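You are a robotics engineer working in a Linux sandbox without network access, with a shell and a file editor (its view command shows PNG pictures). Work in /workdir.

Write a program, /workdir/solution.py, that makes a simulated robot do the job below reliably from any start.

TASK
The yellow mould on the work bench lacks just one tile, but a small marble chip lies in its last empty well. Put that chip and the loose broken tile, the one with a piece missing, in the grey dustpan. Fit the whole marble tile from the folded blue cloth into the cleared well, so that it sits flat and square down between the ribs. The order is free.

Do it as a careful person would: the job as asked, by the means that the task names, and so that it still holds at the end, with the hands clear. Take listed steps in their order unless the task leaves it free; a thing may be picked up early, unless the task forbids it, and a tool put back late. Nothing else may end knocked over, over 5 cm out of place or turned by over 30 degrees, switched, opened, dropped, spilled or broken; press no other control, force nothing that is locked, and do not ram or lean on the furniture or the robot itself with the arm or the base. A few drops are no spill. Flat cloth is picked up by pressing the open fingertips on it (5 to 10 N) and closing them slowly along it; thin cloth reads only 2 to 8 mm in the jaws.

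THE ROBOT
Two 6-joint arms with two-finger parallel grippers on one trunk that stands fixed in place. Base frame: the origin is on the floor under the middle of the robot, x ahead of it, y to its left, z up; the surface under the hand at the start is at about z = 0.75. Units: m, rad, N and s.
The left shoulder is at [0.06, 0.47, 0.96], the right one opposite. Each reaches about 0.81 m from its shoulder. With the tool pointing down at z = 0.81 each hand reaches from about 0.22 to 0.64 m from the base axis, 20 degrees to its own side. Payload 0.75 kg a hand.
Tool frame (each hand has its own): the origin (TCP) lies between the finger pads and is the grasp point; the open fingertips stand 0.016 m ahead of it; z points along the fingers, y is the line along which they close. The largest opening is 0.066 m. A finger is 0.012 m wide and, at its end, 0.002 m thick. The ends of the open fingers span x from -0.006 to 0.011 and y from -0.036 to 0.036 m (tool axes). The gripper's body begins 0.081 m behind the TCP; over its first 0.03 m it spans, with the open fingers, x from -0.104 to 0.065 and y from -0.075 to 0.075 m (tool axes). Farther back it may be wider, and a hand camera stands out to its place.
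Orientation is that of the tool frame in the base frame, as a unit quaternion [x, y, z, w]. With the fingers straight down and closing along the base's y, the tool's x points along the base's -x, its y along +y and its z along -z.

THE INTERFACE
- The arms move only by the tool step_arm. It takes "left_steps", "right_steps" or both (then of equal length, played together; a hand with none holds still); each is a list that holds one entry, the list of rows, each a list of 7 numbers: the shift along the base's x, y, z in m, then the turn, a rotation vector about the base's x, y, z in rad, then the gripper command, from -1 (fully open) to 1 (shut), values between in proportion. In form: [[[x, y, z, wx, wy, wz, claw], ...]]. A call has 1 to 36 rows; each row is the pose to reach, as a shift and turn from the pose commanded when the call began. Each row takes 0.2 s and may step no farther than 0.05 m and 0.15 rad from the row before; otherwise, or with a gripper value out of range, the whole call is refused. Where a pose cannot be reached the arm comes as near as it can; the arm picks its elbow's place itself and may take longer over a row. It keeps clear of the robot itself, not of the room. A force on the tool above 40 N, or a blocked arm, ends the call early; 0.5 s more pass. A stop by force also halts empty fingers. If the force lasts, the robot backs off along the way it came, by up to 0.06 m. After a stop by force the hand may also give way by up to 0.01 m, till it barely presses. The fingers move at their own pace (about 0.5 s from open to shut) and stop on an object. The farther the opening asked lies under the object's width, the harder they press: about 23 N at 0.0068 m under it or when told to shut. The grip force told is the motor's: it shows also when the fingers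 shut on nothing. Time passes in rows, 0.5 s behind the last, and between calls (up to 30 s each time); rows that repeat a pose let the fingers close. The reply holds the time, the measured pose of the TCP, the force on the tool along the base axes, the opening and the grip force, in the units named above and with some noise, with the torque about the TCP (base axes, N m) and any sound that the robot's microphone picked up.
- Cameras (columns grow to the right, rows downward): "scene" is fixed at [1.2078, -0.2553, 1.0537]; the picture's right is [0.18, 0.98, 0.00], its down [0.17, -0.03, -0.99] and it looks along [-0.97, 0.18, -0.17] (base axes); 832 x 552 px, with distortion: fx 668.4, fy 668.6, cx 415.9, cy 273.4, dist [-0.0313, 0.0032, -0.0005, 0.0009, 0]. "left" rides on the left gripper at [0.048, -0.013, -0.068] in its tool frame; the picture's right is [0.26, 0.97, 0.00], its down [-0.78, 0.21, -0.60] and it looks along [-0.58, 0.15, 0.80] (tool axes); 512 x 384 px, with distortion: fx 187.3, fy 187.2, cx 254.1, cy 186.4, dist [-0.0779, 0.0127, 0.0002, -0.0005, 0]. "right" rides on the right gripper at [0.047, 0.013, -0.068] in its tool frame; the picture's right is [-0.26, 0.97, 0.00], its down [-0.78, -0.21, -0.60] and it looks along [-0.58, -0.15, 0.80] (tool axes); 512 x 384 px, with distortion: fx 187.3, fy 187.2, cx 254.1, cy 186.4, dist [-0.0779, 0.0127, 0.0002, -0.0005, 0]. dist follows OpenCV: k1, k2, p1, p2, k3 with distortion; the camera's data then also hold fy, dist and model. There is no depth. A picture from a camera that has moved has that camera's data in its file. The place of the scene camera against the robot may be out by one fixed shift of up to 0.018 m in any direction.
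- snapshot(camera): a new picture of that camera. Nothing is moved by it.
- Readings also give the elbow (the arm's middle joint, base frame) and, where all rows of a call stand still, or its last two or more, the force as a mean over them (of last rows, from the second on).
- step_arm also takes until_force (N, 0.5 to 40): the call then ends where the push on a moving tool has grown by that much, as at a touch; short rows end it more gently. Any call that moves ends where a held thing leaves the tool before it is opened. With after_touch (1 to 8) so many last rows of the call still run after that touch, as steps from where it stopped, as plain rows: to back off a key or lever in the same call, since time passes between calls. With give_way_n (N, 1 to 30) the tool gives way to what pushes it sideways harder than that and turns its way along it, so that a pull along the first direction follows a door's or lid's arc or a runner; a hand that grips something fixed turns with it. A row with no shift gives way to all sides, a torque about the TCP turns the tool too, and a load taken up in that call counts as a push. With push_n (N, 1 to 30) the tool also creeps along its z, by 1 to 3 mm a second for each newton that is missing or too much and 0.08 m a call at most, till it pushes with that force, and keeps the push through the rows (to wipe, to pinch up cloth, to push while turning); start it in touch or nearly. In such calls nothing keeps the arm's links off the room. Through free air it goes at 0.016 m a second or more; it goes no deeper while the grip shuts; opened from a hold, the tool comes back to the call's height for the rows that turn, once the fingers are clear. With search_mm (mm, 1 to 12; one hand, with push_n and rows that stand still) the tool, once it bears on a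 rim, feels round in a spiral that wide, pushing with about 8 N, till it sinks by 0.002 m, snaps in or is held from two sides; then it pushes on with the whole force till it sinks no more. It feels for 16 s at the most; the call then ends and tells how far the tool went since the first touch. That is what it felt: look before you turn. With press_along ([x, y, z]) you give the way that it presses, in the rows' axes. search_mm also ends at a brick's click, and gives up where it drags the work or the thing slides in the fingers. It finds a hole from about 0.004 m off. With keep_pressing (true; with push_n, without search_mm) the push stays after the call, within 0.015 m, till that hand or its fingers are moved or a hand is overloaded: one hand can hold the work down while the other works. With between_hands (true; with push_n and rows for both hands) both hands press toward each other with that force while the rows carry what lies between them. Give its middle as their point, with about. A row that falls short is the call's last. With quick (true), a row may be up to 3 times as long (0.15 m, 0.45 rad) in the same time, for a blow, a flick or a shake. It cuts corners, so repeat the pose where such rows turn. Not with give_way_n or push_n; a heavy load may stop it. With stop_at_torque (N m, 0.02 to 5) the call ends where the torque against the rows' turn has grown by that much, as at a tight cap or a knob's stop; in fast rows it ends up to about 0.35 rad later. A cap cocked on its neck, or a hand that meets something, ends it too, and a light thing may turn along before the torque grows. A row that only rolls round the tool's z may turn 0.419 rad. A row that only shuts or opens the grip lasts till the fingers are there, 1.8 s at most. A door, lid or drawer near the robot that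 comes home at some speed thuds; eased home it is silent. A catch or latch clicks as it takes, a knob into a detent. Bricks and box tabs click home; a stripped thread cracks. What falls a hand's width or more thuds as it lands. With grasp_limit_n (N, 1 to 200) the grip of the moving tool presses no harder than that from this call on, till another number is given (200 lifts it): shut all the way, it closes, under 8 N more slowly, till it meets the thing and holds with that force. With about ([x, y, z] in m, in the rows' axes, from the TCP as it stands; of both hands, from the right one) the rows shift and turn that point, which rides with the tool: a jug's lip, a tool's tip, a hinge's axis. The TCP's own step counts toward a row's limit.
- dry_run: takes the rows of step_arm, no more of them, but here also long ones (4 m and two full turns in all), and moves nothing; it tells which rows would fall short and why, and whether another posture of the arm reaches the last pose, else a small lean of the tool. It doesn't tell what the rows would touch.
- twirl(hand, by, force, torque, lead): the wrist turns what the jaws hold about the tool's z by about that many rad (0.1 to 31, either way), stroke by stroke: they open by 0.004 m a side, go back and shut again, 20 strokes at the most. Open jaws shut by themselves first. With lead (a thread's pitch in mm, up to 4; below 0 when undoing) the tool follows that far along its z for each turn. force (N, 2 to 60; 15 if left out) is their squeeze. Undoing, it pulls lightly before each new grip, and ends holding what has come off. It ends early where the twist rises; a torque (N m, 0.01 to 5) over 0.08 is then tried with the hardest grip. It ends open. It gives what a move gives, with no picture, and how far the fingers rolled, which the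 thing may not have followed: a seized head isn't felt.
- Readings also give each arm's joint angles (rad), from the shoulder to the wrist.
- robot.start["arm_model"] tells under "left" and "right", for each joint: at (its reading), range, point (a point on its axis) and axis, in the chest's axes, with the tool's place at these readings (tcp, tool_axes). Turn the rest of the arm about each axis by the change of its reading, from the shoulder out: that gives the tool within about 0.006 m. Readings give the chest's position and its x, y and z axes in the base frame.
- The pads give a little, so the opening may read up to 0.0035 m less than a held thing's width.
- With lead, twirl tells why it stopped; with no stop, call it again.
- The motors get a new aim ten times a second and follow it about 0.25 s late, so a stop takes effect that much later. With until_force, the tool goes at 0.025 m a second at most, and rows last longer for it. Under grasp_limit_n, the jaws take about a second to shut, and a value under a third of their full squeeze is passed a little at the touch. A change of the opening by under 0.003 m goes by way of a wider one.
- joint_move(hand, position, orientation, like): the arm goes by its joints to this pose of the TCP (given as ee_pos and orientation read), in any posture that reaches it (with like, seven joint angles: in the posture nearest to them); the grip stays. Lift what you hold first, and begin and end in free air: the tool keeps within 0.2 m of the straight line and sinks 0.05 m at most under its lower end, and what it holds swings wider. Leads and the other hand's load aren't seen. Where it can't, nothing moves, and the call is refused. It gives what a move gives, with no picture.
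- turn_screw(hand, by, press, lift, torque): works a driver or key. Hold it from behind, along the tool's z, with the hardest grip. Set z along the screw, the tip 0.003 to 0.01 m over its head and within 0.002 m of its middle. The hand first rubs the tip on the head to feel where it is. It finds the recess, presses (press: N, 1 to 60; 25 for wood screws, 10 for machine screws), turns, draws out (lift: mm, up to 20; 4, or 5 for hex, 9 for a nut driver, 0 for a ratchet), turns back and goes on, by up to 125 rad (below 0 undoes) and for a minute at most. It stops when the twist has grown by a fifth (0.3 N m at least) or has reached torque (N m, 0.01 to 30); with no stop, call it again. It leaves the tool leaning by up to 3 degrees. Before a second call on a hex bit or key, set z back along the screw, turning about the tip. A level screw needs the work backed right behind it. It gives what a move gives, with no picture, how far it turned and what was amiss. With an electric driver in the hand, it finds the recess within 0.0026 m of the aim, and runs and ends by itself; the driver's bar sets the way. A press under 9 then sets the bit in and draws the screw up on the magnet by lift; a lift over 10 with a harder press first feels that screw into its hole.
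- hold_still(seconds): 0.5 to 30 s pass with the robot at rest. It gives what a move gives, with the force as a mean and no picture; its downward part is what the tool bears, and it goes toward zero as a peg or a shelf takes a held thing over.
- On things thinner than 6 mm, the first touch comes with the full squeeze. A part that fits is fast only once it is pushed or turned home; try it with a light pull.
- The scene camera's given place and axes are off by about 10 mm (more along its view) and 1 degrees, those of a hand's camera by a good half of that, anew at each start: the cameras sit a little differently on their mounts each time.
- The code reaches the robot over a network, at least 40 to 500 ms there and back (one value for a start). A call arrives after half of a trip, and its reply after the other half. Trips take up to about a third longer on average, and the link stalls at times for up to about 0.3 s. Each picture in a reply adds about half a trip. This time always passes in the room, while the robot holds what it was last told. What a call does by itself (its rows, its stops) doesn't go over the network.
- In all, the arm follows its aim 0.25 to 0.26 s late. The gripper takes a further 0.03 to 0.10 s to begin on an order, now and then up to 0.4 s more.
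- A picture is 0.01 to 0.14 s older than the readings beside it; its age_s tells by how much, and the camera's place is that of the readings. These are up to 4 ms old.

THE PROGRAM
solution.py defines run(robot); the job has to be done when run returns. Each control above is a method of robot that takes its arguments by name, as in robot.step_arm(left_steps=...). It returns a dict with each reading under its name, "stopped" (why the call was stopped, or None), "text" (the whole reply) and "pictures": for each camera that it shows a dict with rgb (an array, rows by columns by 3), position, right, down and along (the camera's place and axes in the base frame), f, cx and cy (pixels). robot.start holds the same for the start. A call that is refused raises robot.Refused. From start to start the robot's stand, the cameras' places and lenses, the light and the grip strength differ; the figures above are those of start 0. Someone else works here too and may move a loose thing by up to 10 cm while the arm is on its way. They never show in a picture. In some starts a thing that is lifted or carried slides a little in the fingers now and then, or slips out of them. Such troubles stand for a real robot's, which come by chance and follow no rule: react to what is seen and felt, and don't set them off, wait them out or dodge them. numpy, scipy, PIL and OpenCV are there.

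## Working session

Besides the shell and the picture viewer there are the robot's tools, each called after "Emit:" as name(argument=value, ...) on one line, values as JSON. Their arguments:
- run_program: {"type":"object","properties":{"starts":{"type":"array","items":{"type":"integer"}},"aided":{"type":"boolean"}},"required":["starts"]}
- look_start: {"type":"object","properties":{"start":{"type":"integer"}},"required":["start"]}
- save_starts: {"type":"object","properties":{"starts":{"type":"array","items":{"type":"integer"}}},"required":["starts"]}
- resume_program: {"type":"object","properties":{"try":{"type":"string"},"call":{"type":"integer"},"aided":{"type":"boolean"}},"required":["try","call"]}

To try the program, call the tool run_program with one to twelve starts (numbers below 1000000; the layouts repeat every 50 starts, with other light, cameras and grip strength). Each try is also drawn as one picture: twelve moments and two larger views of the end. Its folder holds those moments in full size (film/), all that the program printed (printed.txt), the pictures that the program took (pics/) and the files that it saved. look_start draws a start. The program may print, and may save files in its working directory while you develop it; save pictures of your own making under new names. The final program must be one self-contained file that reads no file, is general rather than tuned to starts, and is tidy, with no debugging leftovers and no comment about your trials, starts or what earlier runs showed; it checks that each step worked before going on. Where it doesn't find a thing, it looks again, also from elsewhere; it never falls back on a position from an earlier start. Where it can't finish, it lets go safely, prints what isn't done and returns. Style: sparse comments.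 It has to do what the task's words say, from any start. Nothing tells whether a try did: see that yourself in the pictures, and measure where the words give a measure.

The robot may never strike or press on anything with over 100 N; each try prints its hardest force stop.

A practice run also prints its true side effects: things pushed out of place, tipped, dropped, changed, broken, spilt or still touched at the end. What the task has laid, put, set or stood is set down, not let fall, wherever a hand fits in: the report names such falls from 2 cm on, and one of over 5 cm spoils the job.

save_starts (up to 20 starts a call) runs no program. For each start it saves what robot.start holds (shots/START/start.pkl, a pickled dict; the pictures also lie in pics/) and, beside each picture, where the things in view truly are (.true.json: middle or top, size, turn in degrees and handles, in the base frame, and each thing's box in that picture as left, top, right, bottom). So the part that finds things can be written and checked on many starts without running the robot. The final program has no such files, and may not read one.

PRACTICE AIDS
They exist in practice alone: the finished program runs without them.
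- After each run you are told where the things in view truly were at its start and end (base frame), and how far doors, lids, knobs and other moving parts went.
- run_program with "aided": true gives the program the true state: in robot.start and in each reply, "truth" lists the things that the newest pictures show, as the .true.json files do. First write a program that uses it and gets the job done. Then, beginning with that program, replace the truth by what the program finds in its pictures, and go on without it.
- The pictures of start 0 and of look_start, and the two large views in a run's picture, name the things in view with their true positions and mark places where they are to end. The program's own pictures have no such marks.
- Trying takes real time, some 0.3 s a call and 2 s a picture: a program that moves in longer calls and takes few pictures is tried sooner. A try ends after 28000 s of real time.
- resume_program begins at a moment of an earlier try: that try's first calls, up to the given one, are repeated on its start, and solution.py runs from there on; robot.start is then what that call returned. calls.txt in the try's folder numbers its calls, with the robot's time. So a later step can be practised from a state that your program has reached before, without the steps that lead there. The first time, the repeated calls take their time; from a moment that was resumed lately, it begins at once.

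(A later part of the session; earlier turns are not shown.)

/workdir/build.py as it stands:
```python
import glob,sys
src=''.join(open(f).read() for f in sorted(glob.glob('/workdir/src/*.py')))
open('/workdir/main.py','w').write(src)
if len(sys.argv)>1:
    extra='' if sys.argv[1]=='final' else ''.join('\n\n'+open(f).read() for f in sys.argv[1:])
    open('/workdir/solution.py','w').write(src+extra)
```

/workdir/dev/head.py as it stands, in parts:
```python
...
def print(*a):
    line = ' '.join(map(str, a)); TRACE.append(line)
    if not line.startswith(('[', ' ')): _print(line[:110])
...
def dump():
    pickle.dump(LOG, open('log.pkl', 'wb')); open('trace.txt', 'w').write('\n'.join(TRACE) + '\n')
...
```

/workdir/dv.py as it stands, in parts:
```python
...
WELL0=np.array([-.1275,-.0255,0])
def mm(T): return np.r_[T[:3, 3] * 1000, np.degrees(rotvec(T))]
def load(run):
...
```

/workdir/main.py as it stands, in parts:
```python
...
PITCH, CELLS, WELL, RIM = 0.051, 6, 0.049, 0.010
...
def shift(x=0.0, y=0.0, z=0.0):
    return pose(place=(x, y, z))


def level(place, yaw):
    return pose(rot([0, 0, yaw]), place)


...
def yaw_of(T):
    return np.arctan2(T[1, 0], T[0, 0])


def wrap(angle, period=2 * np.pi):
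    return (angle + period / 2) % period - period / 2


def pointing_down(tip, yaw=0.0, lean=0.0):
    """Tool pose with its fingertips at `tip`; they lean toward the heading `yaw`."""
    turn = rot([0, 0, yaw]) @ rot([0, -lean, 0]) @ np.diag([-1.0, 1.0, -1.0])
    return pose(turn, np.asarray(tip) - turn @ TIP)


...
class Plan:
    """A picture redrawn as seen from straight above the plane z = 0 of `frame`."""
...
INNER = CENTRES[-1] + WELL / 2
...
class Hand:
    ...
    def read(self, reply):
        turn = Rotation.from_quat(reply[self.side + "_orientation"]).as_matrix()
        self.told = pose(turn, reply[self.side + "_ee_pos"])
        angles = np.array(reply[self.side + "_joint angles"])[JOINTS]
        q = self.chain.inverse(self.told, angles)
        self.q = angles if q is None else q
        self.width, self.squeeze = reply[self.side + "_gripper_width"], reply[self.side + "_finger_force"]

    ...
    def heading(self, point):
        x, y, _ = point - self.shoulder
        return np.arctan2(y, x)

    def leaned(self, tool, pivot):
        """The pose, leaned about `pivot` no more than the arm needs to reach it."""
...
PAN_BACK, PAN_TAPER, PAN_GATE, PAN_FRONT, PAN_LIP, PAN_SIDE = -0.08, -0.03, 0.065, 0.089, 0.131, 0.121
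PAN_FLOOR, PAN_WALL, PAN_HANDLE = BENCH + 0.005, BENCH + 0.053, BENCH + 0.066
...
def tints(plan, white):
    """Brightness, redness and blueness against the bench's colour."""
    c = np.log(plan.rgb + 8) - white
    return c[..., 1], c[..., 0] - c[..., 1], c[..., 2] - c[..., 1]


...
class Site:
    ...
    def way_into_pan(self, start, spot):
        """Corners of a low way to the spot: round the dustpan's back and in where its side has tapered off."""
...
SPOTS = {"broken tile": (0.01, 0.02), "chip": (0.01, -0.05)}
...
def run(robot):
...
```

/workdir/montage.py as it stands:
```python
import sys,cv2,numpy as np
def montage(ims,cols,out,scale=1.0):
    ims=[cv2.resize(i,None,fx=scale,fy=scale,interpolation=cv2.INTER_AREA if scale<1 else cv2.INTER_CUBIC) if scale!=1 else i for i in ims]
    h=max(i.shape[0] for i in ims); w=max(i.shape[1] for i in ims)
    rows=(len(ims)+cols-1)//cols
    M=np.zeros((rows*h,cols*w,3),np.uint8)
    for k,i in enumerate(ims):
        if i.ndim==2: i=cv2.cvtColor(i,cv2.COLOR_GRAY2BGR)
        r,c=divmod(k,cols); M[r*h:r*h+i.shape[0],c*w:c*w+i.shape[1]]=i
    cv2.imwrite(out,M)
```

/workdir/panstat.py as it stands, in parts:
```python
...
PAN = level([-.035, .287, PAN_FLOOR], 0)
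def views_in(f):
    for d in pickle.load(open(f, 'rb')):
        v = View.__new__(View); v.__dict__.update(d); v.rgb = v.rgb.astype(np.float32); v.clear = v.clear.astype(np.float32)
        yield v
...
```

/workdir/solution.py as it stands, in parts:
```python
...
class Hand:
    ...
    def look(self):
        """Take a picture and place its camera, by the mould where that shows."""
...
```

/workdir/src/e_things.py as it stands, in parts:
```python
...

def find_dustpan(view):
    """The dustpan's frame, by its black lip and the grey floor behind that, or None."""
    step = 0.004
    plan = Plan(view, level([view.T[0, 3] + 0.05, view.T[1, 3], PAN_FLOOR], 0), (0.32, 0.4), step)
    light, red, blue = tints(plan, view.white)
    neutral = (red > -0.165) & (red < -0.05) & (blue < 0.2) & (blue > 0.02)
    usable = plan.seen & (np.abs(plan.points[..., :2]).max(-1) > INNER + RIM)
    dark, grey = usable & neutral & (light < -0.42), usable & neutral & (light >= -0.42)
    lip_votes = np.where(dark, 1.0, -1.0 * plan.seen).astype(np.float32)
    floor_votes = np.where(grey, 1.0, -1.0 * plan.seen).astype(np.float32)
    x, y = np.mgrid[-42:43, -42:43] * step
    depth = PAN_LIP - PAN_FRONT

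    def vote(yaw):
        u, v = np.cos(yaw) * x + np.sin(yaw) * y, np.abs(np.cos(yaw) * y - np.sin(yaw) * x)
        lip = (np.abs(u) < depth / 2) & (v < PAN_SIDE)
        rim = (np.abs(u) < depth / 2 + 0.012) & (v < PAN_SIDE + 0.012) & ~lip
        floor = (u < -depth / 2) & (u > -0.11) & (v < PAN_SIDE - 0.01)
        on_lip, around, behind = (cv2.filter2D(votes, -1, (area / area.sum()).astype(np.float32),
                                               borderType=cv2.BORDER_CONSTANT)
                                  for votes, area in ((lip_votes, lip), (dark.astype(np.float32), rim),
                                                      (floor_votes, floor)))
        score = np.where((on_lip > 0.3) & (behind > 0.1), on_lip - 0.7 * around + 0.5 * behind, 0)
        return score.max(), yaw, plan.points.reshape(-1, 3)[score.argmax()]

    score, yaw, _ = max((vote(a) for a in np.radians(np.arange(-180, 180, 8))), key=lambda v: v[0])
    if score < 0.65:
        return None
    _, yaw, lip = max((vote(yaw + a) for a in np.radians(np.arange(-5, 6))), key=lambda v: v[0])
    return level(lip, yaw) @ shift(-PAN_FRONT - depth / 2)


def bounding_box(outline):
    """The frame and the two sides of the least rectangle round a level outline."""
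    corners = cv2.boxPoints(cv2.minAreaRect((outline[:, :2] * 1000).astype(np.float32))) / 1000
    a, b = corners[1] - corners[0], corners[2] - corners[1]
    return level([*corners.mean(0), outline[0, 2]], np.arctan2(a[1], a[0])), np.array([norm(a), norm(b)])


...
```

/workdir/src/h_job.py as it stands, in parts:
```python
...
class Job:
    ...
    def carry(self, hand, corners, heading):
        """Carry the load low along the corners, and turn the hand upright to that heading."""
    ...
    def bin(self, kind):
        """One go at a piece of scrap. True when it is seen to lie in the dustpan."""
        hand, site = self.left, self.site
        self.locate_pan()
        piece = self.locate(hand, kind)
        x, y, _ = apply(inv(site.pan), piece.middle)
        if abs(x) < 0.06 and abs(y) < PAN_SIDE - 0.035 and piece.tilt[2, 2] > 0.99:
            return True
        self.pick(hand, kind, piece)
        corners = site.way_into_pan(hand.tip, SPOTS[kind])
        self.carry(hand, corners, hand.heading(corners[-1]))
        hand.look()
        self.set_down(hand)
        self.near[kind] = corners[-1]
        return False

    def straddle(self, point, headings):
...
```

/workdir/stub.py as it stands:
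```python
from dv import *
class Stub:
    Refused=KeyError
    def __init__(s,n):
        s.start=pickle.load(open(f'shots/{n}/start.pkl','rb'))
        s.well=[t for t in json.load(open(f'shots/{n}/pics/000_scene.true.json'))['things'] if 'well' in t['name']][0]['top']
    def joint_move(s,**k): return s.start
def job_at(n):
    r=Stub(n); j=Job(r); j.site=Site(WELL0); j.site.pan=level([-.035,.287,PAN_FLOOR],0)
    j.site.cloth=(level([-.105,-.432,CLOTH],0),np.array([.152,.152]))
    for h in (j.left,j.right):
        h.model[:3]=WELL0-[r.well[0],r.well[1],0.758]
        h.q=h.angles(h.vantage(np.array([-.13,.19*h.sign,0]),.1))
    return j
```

```bash
cd /workdir && cat > pantest.py <<'EOF'
from panstat import *
from multiprocessing import Pool
cv2.setNumThreads(1)
def scores(view):
    step = 0.004
    plan = Plan(view, level([view.T[0, 3] + 0.05, view.T[1, 3], PAN_FLOOR], 0), (0.32, 0.4), step)
    light, red, _ = tints(plan, view.white)
    black = (light < -0.6) & (np.abs(plan.points[..., :2]).max(-1) > INNER + RIM)
    bright = light > -0.42
    grey = bright & (red > -0.165) & (red < -0.05)
    votes = [(np.where(mask, 1, -1) * plan.seen).astype(np.float32) for mask in (black, grey, bright)]
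    x, y = np.mgrid[-42:43, -42:43] * step
    half = (PAN_LIP - PAN_FRONT) / 2
    pts = plan.points.reshape(-1, 3)
    def vote(yaw):
        u, v = np.cos(yaw) * x + np.sin(yaw) * y, np.abs(np.cos(yaw) * y - np.sin(yaw) * x)
        lip = (np.abs(u) < half) & (v < PAN_SIDE)
        floor = (u < -half) & (u > -0.08) & (v < PAN_SIDE - 0.02)
        rim = (np.abs(u) < half + 0.012) & (v < PAN_SIDE + 0.012) & ~lip
        parts = [cv2.filter2D(vote, -1, (area / area.sum()).astype(np.float32), borderType=cv2.BORDER_CONSTANT)
                 for vote, area in zip(votes, (lip, floor, rim))]
        score = np.mean(parts, 0)
        k = score.argmax()
        return score.max(), yaw, pts[k], [p.ravel()[k] for p in parts]
    coarse = [vote(a) for a in np.radians(np.arange(-180, 180, 8))]
    def refine(c):
        s, yaw, lip, parts = max((vote(c[1] + a) for a in np.radians(np.arange(-5, 6))), key=lambda v: v[0])
        return s, level(lip, yaw) @ shift(-PAN_FRONT - half), parts
    truth = PAN if not (view.run.endswith('121') and view.k > 12) else level([.094, .363, PAN_FLOOR], np.radians(18))
    good = [c for c in coarse if abs(wrap(c[1] - yaw_of(truth))) < 0.3]
    bad = [c for c in coarse if abs(wrap(c[1] - yaw_of(truth))) >= 0.3]
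    g, b = refine(max(good, key=lambda c: c[0])), refine(max(bad, key=lambda c: c[0]))
    return dict(run=view.run, n=view.n, k=view.k, eye=view.T[:3, 3], good=g[0], gparts=g[2], err=mm(inv(truth) @ g[1])[[0, 1, 5]], bad=b[0], bparts=b[2], berr=mm(inv(truth) @ b[1])[[0, 1, 5]])
def one(f): return [scores(v) for v in views_in(f)]
if __name__ == '__main__':
    fs = [f for f in sorted(glob.glob('pans/*.pkl')) if f[5:8] not in ('025', '026', '027', '028')]
    with Pool(2) as p: R = sum(p.map(one, fs, 1), [])
    pickle.dump(R, open('pantest.pkl', 'wb'))
EOF
time OMP_NUM_THREADS=1 python3 pantest.py
cat > panrep.py <<'EOF'
from dv import *
np.set_printoptions(precision=2)
R = pickle.load(open('pantest.pkl', 'rb'))
over = [r for r in R if r['eye'][0] > -0.105 and r['eye'][1] > 0.25 and r['eye'][2] > 0.2 and r['k'] > 6]
print(len(R), len(over))
print('good (over pan)', np.percentile([r['good'] for r in over], [0, 1, 5, 50, 100]))
print('parts', np.percentile([r['gparts'] for r in over], [0, 1, 5, 50, 100], axis=0))
print('err', np.percentile([r['err'] for r in over], [0, 1, 50, 99, 100], axis=0))
print('bad', np.percentile([r['bad'] for r in R], [50, 95, 99, 100]))
for r in sorted(R, key=lambda r: -r['bad'])[:8]: print(r['run'], r['n'], r['eye'], 'good %.2f bad %.2f' % (r['good'], r['bad']), np.array(r['bparts']), r['berr'])
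print('misplaced')
for r in sorted([r for r in R if np.abs(r['err'][:2]).max() > 10 or abs(r['err'][2]) > 3], key=lambda r: -r['good'])[:8]: print(r['run'], r['n'], r['eye'], 'good %.2f' % r['good'], np.array(r['gparts']), r['err'])
print('weakest')
for r in sorted(over, key=lambda r: r['good'])[:8]: print(r['run'], r['n'], r['eye'], 'good %.2f bad %.2f' % (r['good'], r['bad']), np.array(r['gparts']), r['err'])
EOF
python3 panrep.py
```

```text
1065 217
good (over pan) [0.44 0.7  0.82 0.87 0.95]
parts [[0.36 0.55 0.41]
 [0.58 0.81 0.71]
 [0.69 0.9  0.8 ]
 [0.8  0.93 0.84]
 [0.98 1.   0.93]]
err [[-4.25 -3.68 -1.  ]
 [-3.42 -3.23  0.  ]
 [-0.6   2.37  0.  ]
 [ 1.77 15.35  0.  ]
 [ 1.98 15.98  1.  ]]
bad [0.4  0.48 0.49 0.52]
022_start26 15 [-0.18  0.23  0.2 ] good 0.67 bad 0.52 [0.24 0.89 0.42] [-13.44  28.76 -15.  ]
022_start26 2 [-0.18  0.22  0.2 ] good 0.66 bad 0.50 [0.25 0.87 0.38] [-13.3   30.44 -15.  ]
032_start122 006 [-0.22  0.2   0.32] good 0.70 bad 0.50 [0.13 0.95 0.4 ] [-14.45  -1.5   15.  ]
029_start12 2 [-0.19  0.23  0.21] good 0.61 bad 0.49 [0.2  0.88 0.4 ] [-11.33  29.27 -15.  ]
019_start10 1 [-0.11  0.3   0.27] good 0.92 bad 0.49 [0.25 0.87 0.36] [ -5.19  28.53 -15.  ]
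024_start42 7 [-0.13  0.12  0.29] good 0.65 bad 0.49 [0.35 0.52 0.61] [-17.86  26.32  71.  ]
024_start40 9 [-0.18  0.23  0.21] good 0.64 bad 0.49 [0.27 0.85 0.36] [-13.95  24.2  -15.  ]
031_start103 013 [-0.19  0.23  0.21] good 0.63 bad 0.49 [0.26 0.82 0.39] [-12.9   26.89 -15.  ]
misplaced
023_start33 6 [-0.04  0.29  0.25] good 0.88 [0.83 0.98 0.81] [-1.04 14.03  0.  ]
019_start11 10 [-0.05  0.29  0.26] good 0.86 [0.83 0.93 0.83] [-0.76 11.48  0.  ]
031_start102 023 [-0.05  0.29  0.26] good 0.86 [0.76 0.98 0.83] [-0.74 14.91  0.  ]
032_start114 054 [-0.05  0.29  0.26] good 0.85 [0.8  0.93 0.84] [-0.35 11.44  0.  ]
023_start33 13 [-0.04  0.28  0.25] good 0.85 [0.83 0.91 0.81] [-1.16 12.62  0.  ]
023_start33 18 [-0.04  0.29  0.26] good 0.85 [0.82 0.91 0.81] [-1.07 11.9   0.  ]
031_start102 047 [-0.05  0.29  0.26] good 0.84 [0.79 0.91 0.83] [-0.6  11.38  0.  ]
032_start114 024 [-0.05  0.29  0.26] good 0.84 [0.69 0.99 0.84] [-0.89 11.89  0.  ]
weakest
032_start121 068 [-0.08  0.29  0.25] good 0.44 bad 0.37 [0.36 0.55 0.41] [ 0.52 -1.13  1.  ]
031_start111 051 [-0.08  0.31  0.21] good 0.67 bad 0.41 [0.54 0.79 0.68] [ 1.32 15.36  0.  ]
031_start102 049 [-0.08  0.31  0.2 ] good 0.69 bad 0.38 [0.57 0.79 0.71] [-0.81 13.44  0.  ]
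024_start43 13 [-0.04  0.32  0.26] good 0.79 bad 0.43 [0.67 0.98 0.73] [-2.43  2.09 -1.  ]
031_start105 052 [-0.04  0.29  0.26] good 0.79 bad 0.39 [0.66 0.91 0.81] [-1.99 11.88  0.  ]
031_start102 051 [-0.05  0.29  0.26] good 0.80 bad 0.41 [0.67 0.91 0.82] [-2.59 10.97  0.  ]
019_start12 10 [-0.07  0.3   0.24] good 0.81 bad 0.47 [0.71 0.96 0.75] [0.9  5.24 0.  ]
031_start105 047 [-0.04  0.29  0.26] good 0.81 bad 0.39 [0.68 0.92 0.83] [-1.7  13.33  0.  ]
real	3m59.886s
user	7m52.422s
sys	0m0.926s
```

```bash
cd /workdir && python3 - <<'EOF'
s=open('pantest.py').read()
s=s.replace("for mask in (black, grey, bright)]","for mask in (black, bright, grey, ~grey)]")
s=s.replace("""        floor = (u < -half) & (u > -0.08) & (v < PAN_SIDE - 0.02)
""","""        body = (u < -half) & (u > -0.14)
        floor, walls = body & (v < PAN_SIDE - 0.004), body & (np.abs(v - PAN_SIDE - 0.006) < 0.01)
""")
s=s.replace("zip(votes, (lip, floor, rim))","zip(votes, (lip, rim, floor, walls))")
open('pantest.py','w').write(s)
EOF
time OMP_NUM_THREADS=1 python3 pantest.py; python3 panrep.py
```

```text
1065 217
good (over pan) [0.53 0.61 0.63 0.73 0.87]
parts [[ 0.38  0.42  0.57 -0.02]
 [ 0.64  0.64  0.71 -0.01]
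 [ 0.74  0.71  0.75  0.07]
 [ 0.82  0.81  0.82  0.46]
 [ 0.98  0.92  0.98  0.87]]
err [[-4.79 -5.06 -1.  ]
 [-3.69 -4.05 -1.  ]
 [-0.78  1.91  0.  ]
 [ 1.56  5.85  1.  ]
 [ 3.08  8.79  1.  ]]
bad [0.39 0.49 0.52 0.58]
031_start111 009 [-0.14  0.12  0.29] good 0.83 bad 0.58 [0.36 0.61 0.42 0.92] [-15.23  29.18  71.  ]
020_start19 0 [-0.13  0.12  0.28] good 0.85 bad 0.56 [0.38 0.5  0.43 0.93] [-16.75  30.85  71.  ]
032_start119 009 [-0.13  0.12  0.28] good 0.83 bad 0.55 [0.4  0.53 0.36 0.9 ] [-14.75  29.57  71.  ]
023_start28 0 [-0.13  0.12  0.29] good 0.84 bad 0.54 [0.34 0.54 0.31 0.95] [-14.68  32.47  71.  ]
032_start113 008 [-0.13  0.11  0.28] good 0.81 bad 0.53 [0.35 0.57 0.41 0.8 ] [-19.35  32.48  70.  ]
019_start13 0 [-0.13  0.13  0.28] good 0.77 bad 0.53 [0.36 0.56 0.4  0.82] [-16.62  30.56  71.  ]
023_start33 1 [-0.12  0.29  0.28] good 0.75 bad 0.53 [ 0.9   0.83 -0.57  0.97] [ 218.74    1.47 -180.  ]
023_start28 2 [-0.19  0.23  0.22] good 0.72 bad 0.53 [0.29 0.19 0.78 0.86] [ -9.94  10.66 -15.  ]
misplaced
031_start103 013 [-0.19  0.23  0.21] good 0.59 [0.52 0.55 0.8  0.48] [-4.5   4.18 -3.  ]
031_start100 013 [-0.18  0.23  0.2 ] good 0.58 [0.54 0.47 0.79 0.51] [ -1.79 -13.8    0.  ]
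021_start21 16 [-0.19  0.23  0.23] good 0.55 [0.43 0.53 0.82 0.43] [-10.38  -1.44  -1.  ]
022_start25 11 [-0.17  0.23  0.2 ] good 0.55 [0.65 0.62 0.9  0.04] [ -5.49 -20.29   0.  ]
021_start21 2 [-0.19  0.23  0.23] good 0.55 [0.41 0.45 0.77 0.58] [-6.97  6.56 -4.  ]
032_start122 018 [-0.06  0.15  0.18] good 0.54 [0.64 0.59 0.44 0.5 ] [23.49 -1.93  0.  ]
022_start25 2 [-0.17  0.23  0.2 ] good 0.54 [0.63 0.62 0.88 0.03] [ -3.7  -20.54   0.  ]
031_start108 013 [-0.18  0.23  0.21] good 0.53 [0.5  0.48 0.82 0.33] [ -5.88 -17.72   0.  ]
weakest
032_start121 068 [-0.08  0.29  0.25] good 0.53 bad 0.37 [0.38 0.42 0.57 0.76] [ 3.08 -4.25  0.  ]
031_start111 051 [-0.08  0.31  0.21] good 0.59 bad 0.38 [0.61 0.63 0.72 0.41] [1.34 1.44 1.  ]
021_start20 19 [-0.04  0.3   0.26] good 0.60 bad 0.37 [0.75 0.79 0.84 0.03] [-0.28 -4.58  0.  ]
023_start29 16 [-0.05  0.29  0.26] good 0.61 bad 0.40 [ 0.74  0.89  0.85 -0.01] [-2.62  1.86  0.  ]
019_start12 20 [-0.07  0.3   0.25] good 0.62 bad 0.37 [0.75 0.78 0.84 0.09] [2.08 1.14 1.  ]
030_start29 16 [-0.05  0.3   0.26] good 0.62 bad 0.38 [0.75 0.87 0.84 0.01] [-0.15  1.09  0.  ]
023_start38 17 [-0.04  0.29  0.25] good 0.62 bad 0.35 [0.77 0.78 0.83 0.1 ] [-2.22 -5.06  0.  ]
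029_start12 12 [-0.07  0.3   0.25] good 0.62 bad 0.37 [0.76 0.73 0.84 0.15] [-2.34  2.08 -1.  ]
real	5m22.097s
user	10m30.863s
sys	0m0.935s
```

```bash
cd /workdir && cp -r src src_v4 && cp solution.py solution_v4.py && python3 - <<'EOF'
s=open('src/e_things.py').read()
a=s.index('def find_dustpan(view):'); b=s.index('def bounding_box(')
new='''def find_dustpan(view):
    """The dustpan's frame, by its black lip with bright ground all round and the grey floor behind, or None."""
    step, half = 0.004, (PAN_LIP - PAN_FRONT) / 2
    plan = Plan(view, level([view.T[0, 3] + 0.05, view.T[1, 3], PAN_FLOOR], 0), (0.32, 0.4), step)
    light, red, _ = tints(plan, view.white)
    black = (light < -0.6) & (np.abs(plan.points[..., :2]).max(-1) > INNER + RIM)
    bright = light > -0.42
    grey = bright & (red > -0.165) & (red < -0.05)
    votes = [(np.where(mask, 1, -1) * plan.seen).astype(np.float32) for mask in (black, bright, grey, ~grey)]
    x, y = np.mgrid[-42:43, -42:43] * step

    def match(yaw):
        u, v = np.cos(yaw) * x + np.sin(yaw) * y, np.abs(np.cos(yaw) * y - np.sin(yaw) * x)
        lip = (np.abs(u) < half) & (v < PAN_SIDE)
        rim = (np.abs(u) < half + 0.012) & (v < PAN_SIDE + 0.012) & ~lip
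        floor = (u < -half) & (u > -0.08) & (v < PAN_SIDE - 0.02)
        walls = (u < -half) & (u > -0.14) & (np.abs(v - PAN_SIDE - 0.006) < 0.01)
        fits = [cv2.filter2D(vote, -1, (area / area.sum()).astype(np.float32), borderType=cv2.BORDER_CONSTANT)
                for vote, area in zip(votes, (lip, rim, floor, walls))]
        # The walls only centre a find: the fingers may hide the lip's ends.
        score = np.where(np.mean(fits[:3], 0) > 0.65, sum(fits), 0)
        return score.max(), yaw, plan.points.reshape(-1, 3)[score.argmax()]

    score, yaw, _ = max((match(a) for a in np.radians(np.arange(-180, 180, 6))), key=lambda m: m[0])
    if score <= 0:
        return None
    _, yaw, lip = max((match(yaw + a) for a in np.radians(np.arange(-4, 5))), key=lambda m: m[0])
    return level(lip, yaw) @ shift(-PAN_FRONT - half)


'''
open('src/e_things.py','w').write(s[:a]+new+s[b:])
EOF
python3 build.py && cat > pantest2.py <<'EOF'
from panstat import *
from multiprocessing import Pool
cv2.setNumThreads(1)
def scores(view):
    truth = PAN if not (view.run.endswith('121') and view.k > 12) else level([.094, .363, PAN_FLOOR], np.radians(18))
    pan = find_dustpan(view)
    return dict(run=view.run, n=view.n, k=view.k, eye=view.T[:3, 3], err=None if pan is None else mm(inv(truth) @ pan)[[0, 1, 5]])
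def one(f): return [scores(v) for v in views_in(f)]
if __name__ == '__main__':
    fs = [f for f in sorted(glob.glob('pans/*.pkl')) if f[5:8] not in ('025', '026', '027', '028')]
    with Pool(2) as p: R = sum(p.map(one, fs, 1), [])
    pickle.dump(R, open('pantest2.pkl', 'wb'))
    over = [r for r in R if r['eye'][0] > -0.105 and r['eye'][1] > 0.25 and r['eye'][2] > 0.2 and r['k'] > 6]
    found = [r for r in R if r['err'] is not None]
    print(len(R), 'found', len(found), 'over', len(over), 'missed', [(r['run'], r['n']) for r in over if r['err'] is None])
    print(np.percentile([r['err'] for r in over if r['err'] is not None], [0, 1, 50, 99, 100], axis=0))
    for r in sorted(found, key=lambda r: -np.abs(r['err']).max())[:10]: print(r['run'], r['n'], r['eye'] * 1000, r['err'])
    print([(r['n'], r['err']) for r in R if r['run'].endswith('121')])
EOF
time OMP_NUM_THREADS=1 python3 pantest2.py
```

```text
1065 found 569 over 217 missed [('032_start121', '068')]
[[-4.2 -2.7 -1. ]
 [-3.5 -2.4 -1. ]
 [-0.8  2.3  0. ]
 [ 1.6 14.3  1. ]
 [ 2.1 16.   1. ]]
022_start25 17 [-173.4  232.7  197.4] [ -6.4 -22.3   0. ]
022_start25 11 [-172.5  234.7  195.9] [ -5.5 -20.3   0. ]
023_start39 2 [-173.9  233.6  206.9] [-2.8 18.8  2. ]
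019_start12 6 [-72.4 303.5 243.1] [-1.4 16.5  0. ]
019_start12 13 [-70.9 303.  243.8] [ 0.1 16.   0. ]
019_start12 21 [-73.5 308.6 189.6] [-2.5 15.7  1. ]
031_start108 023 [-38.3 290.2 247.9] [ 0.7 15.2  0. ]
019_start8 2 [-176.3  236.   216. ] [-5.3 14.9 -1. ]
019_start12 16 [-72.5 301.7 244.3] [-1.5 14.7  0. ]
032_start120 013 [-174.9  235.2  208.8] [-3.9 14.1 -1. ]
[('006', None), ('009', array([-2.3, -4.7,  0. ])), ('011', array([-0.4,  1.5,  0. ])), ('014', None), ('016', None), ('019', None), ('022', None), ('025', array([-1.5,  2.9,  0. ])), ('027', None), ('044', array([-1.7,  0.3,  0. ])), ('046', None), ('068', None), ('071', None), ('073', array([1.4, 5.9, 0. ])), ('076', None), ('090', None), ('106', None), ('129', None), ('150', None)]
real	4m23.360s
user	8m36.105s
sys	0m0.910s
```

```bash
cd /workdir && python3 - <<'EOF'
s=open('src/e_things.py').read()
s=s.replace("""        floor = (u < -half) & (u > -0.08) & (v < PAN_SIDE - 0.02)
        walls = (u < -half) & (u > -0.14) & (np.abs(v - PAN_SIDE - 0.006) < 0.01)
""","""        body = (u < -half) & (u > -0.14)
        floor, walls = body & (v < PAN_SIDE - 0.004), body & (np.abs(v - PAN_SIDE - 0.006) < 0.01)
""").replace("np.mean(fits[:3], 0) > 0.65","np.mean(fits[:3], 0) > 0.62")
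open('src/e_things.py','w').write(s)
EOF
python3 build.py && time OMP_NUM_THREADS=1 python3 pantest2.py
python3 - <<'EOF'
import pickle, numpy as np
R = pickle.load(open('/workdir/pantest.pkl', 'rb'))
print('best wrong mean3', sorted([round(float(np.mean(r['bparts'][:3])),2) for r in R])[-6:])
EOF
```

```text
1065 found 588 over 217 missed [('032_start121', '068')]
[[-4.8 -5.1 -1. ]
 [-3.7 -2.9 -1. ]
 [-0.8  1.9  0. ]
 [ 1.4  5.9  1. ]
 [ 2.1  8.8  1. ]]
022_start25 17 [-173.4  232.7  197.4] [ -6.4 -22.3   0. ]
022_start25 2 [-174.7  234.5  195.9] [ -3.7 -20.5   0. ]
022_start25 11 [-172.5  234.7  195.9] [ -5.5 -20.3   0. ]
023_start39 2 [-173.9  233.6  206.9] [-2.8 18.8  2. ]
019_start10 2 [-178.6  230.1  211.6] [ -3.5 -13.1  -2. ]
021_start23 16 [-176.4  226.1  201.8] [ -1.3 -12.7   2. ]
024_start41 9 [-173.4  229.1  208.9] [-6.3 12.  -1. ]
022_start26 2 [-176.1  225.   198.2] [-1.  -9.9  2. ]
023_start31 2 [-184.8  233.3  213.7] [-1.8 -9.7  0. ]
022_start27 14 [-150.2  179.8  192.3] [-3.1 -9.3 -1. ]
[('006', None), ('009', array([-2.3, -4.7,  0. ])), ('011', array([-0.4,  1.5,  0. ])), ('014', None), ('016', None), ('019', None), ('022', None), ('025', array([-1.5,  2.9,  0. ])), ('027', None), ('044', array([-1.7,  0.3,  0. ])), ('046', None), ('068', None), ('071', None), ('073', array([ 2.7, -2.9,  0. ])), ('076', None), ('090', None), ('106', None), ('129', None), ('150', None)]
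best wrong mean3 [0.46, 0.46, 0.46, 0.46, 0.47, 0.48]
real	5m0.735s
user	9m51.627s
sys	0m1.154s
```

```bash
cd /workdir && cat > reachpan.py <<'EOF'
from stub import *
for n in (0, 3, 1):
    j = job_at(n); h = j.left
    print('start', n, 'well', Stub(n).well)
    for dx, dy, yaw in ((0,0,0),(0.05,0,0),(0.1,0,0),(0,0.1,0),(0.07,0.07,0),(0.136,0.075,0.31)):
        j.site.pan = level([-.035+dx,.287+dy,PAN_FLOOR],yaw)
        out=[]
        for kind, start in (('broken tile', np.array([-.16,.182,0])), ('chip', WELL0)):
            cs = j.site.way_into_pan(start, SPOTS[kind]); hd = h.heading(cs[-1])
            ok=[]
            for c in cs:
                p = c*[1,1,0]+[0,0,.025]
                try: T=h.leaned(pointing_down(p, hd), p); ok.append('%2.0f'%np.degrees(np.arccos(-T[2,2])))
                except OutOfReach: ok.append('XX')
            out.append(' '.join(ok))
        print('  ', dx, dy, yaw, out)
EOF
python3 reachpan.py
```

```text
start 0 well [0.427, -0.082, 0.753]
   0 0 0 [' 0  0  0 24 24 15  0', '24 24 15  0']
   0.05 0 0 [' 0  0  9 36 39 27  3', '36 39 27 12']
   0.1 0 0 [' 0  0 18 XX XX 42 15', 'XX XX 42 24']
   0 0.1 0 [' 9 12  3  0', ' 9 12  3  0']
   0.07 0.07 0 ['30 33 24  3', '30 33 24  9']
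   0.136 0.075 0.31 [' 0  0 33 XX XX XX 18', 'XX XX XX 27']
start 3 well [0.427, -0.032, 0.753]
   0 0 0 [' 0  0  0 15 18  9  0', '15 18  9  0']
   0.05 0 0 [' 0  0  0 27 30 21  0', '27 30 21  6']
   0.1 0 0 [' 0  0 12 39 45 33 12', '39 45 33 18']
   0 0.1 0 [' 0  6  0  0', ' 0  6  0  0']
   0.07 0.07 0 ['21 27 18  0', '21 27 18  3']
   0.136 0.075 0.31 [' 0  0 24 XX XX 42 15', 'XX XX 42 24']
start 1 well [0.328, 0.018, 0.753]
   0 0 0 [' 0  0  0  0  0  0  0', ' 0  0  0  0']
   0.05 0 0 [' 0  0  0  0  0  0  0', ' 0  0  0  0']
   0.1 0 0 [' 0  0  0  9 12  3  0', ' 9 12  3  0']
   0 0.1 0 [' 0  0  0  0', ' 0  0  0  0']
   0.07 0.07 0 [' 0  0  0  0', ' 0  0  0  0']
   0.136 0.075 0.31 [' 0  0  0 18 21  9  0', '18 21  9  0']
```

```bash
cd /workdir && python3 - <<'EOF'
s=open('src/h_job.py').read()
old="""        self.carry(hand, corners, hand.heading(corners[-1]))
        hand.look()
"""
new="""        try:
            self.carry(hand, corners, hand.heading(corners[-1]))
        except OutOfReach:
            self.carry(hand, corners[-1:], hand.heading(corners[-1]))
        hand.look()
"""
assert old in s
open('src/h_job.py','w').write(s.replace(old,new))
EOF
python3 build.py final && python3 -c "import solution" && awk 'length>120' solution.py | wc -l && diff solution_v4.py solution.py
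```

```text
0
688,689c688,689
<     """The dustpan's frame, by its black lip and the grey floor behind that, or None."""
<     step = 0.004
---
>     """The dustpan's frame, by its black lip with bright ground all round and the grey floor behind, or None."""
>     step, half = 0.004, (PAN_LIP - PAN_FRONT) / 2
691,696c691,695
<     light, red, blue = tints(plan, view.white)
<     neutral = (red > -0.165) & (red < -0.05) & (blue < 0.2) & (blue > 0.02)
<     usable = plan.seen & (np.abs(plan.points[..., :2]).max(-1) > INNER + RIM)
<     dark, grey = usable & neutral & (light < -0.42), usable & neutral & (light >= -0.42)
<     lip_votes = np.where(dark, 1.0, -1.0 * plan.seen).astype(np.float32)
<     floor_votes = np.where(grey, 1.0, -1.0 * plan.seen).astype(np.float32)
---
>     light, red, _ = tints(plan, view.white)
>     black = (light < -0.6) & (np.abs(plan.points[..., :2]).max(-1) > INNER + RIM)
>     bright = light > -0.42
>     grey = bright & (red > -0.165) & (red < -0.05)
>     votes = [(np.where(mask, 1, -1) * plan.seen).astype(np.float32) for mask in (black, bright, grey, ~grey)]
698d696
<     depth = PAN_LIP - PAN_FRONT
700c698
<     def vote(yaw):
---
>     def match(yaw):
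702,709c700,707
<         lip = (np.abs(u) < depth / 2) & (v < PAN_SIDE)
<         rim = (np.abs(u) < depth / 2 + 0.012) & (v < PAN_SIDE + 0.012) & ~lip
<         floor = (u < -depth / 2) & (u > -0.11) & (v < PAN_SIDE - 0.01)
<         on_lip, around, behind = (cv2.filter2D(votes, -1, (area / area.sum()).astype(np.float32),
<                                                borderType=cv2.BORDER_CONSTANT)
<                                   for votes, area in ((lip_votes, lip), (dark.astype(np.float32), rim),
<                                                       (floor_votes, floor)))
<         score = np.where((on_lip > 0.3) & (behind > 0.1), on_lip - 0.7 * around + 0.5 * behind, 0)
---
>         lip = (np.abs(u) < half) & (v < PAN_SIDE)
>         rim = (np.abs(u) < half + 0.012) & (v < PAN_SIDE + 0.012) & ~lip
>         body = (u < -half) & (u > -0.14)
>         floor, walls = body & (v < PAN_SIDE - 0.004), body & (np.abs(v - PAN_SIDE - 0.006) < 0.01)
>         fits = [cv2.filter2D(vote, -1, (area / area.sum()).astype(np.float32), borderType=cv2.BORDER_CONSTANT)
>                 for vote, area in zip(votes, (lip, rim, floor, walls))]
>         # The walls only centre a find: the fingers may hide the lip's ends.
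>         score = np.where(np.mean(fits[:3], 0) > 0.62, sum(fits), 0)
712,713c710,711
<     score, yaw, _ = max((vote(a) for a in np.radians(np.arange(-180, 180, 8))), key=lambda v: v[0])
<     if score < 0.65:
---
>     score, yaw, _ = max((match(a) for a in np.radians(np.arange(-180, 180, 6))), key=lambda m: m[0])
>     if score <= 0:
715,716c713,714
<     _, yaw, lip = max((vote(yaw + a) for a in np.radians(np.arange(-5, 6))), key=lambda v: v[0])
<     return level(lip, yaw) @ shift(-PAN_FRONT - depth / 2)
---
>     _, yaw, lip = max((match(yaw + a) for a in np.radians(np.arange(-4, 5))), key=lambda m: m[0])
>     return level(lip, yaw) @ shift(-PAN_FRONT - half)
1321c1319,1322
<         self.carry(hand, corners, hand.heading(corners[-1]))
---
>         try:
>             self.carry(hand, corners, hand.heading(corners[-1]))
>         except OutOfReach:
>             self.carry(hand, corners[-1:], hand.heading(corners[-1]))
```

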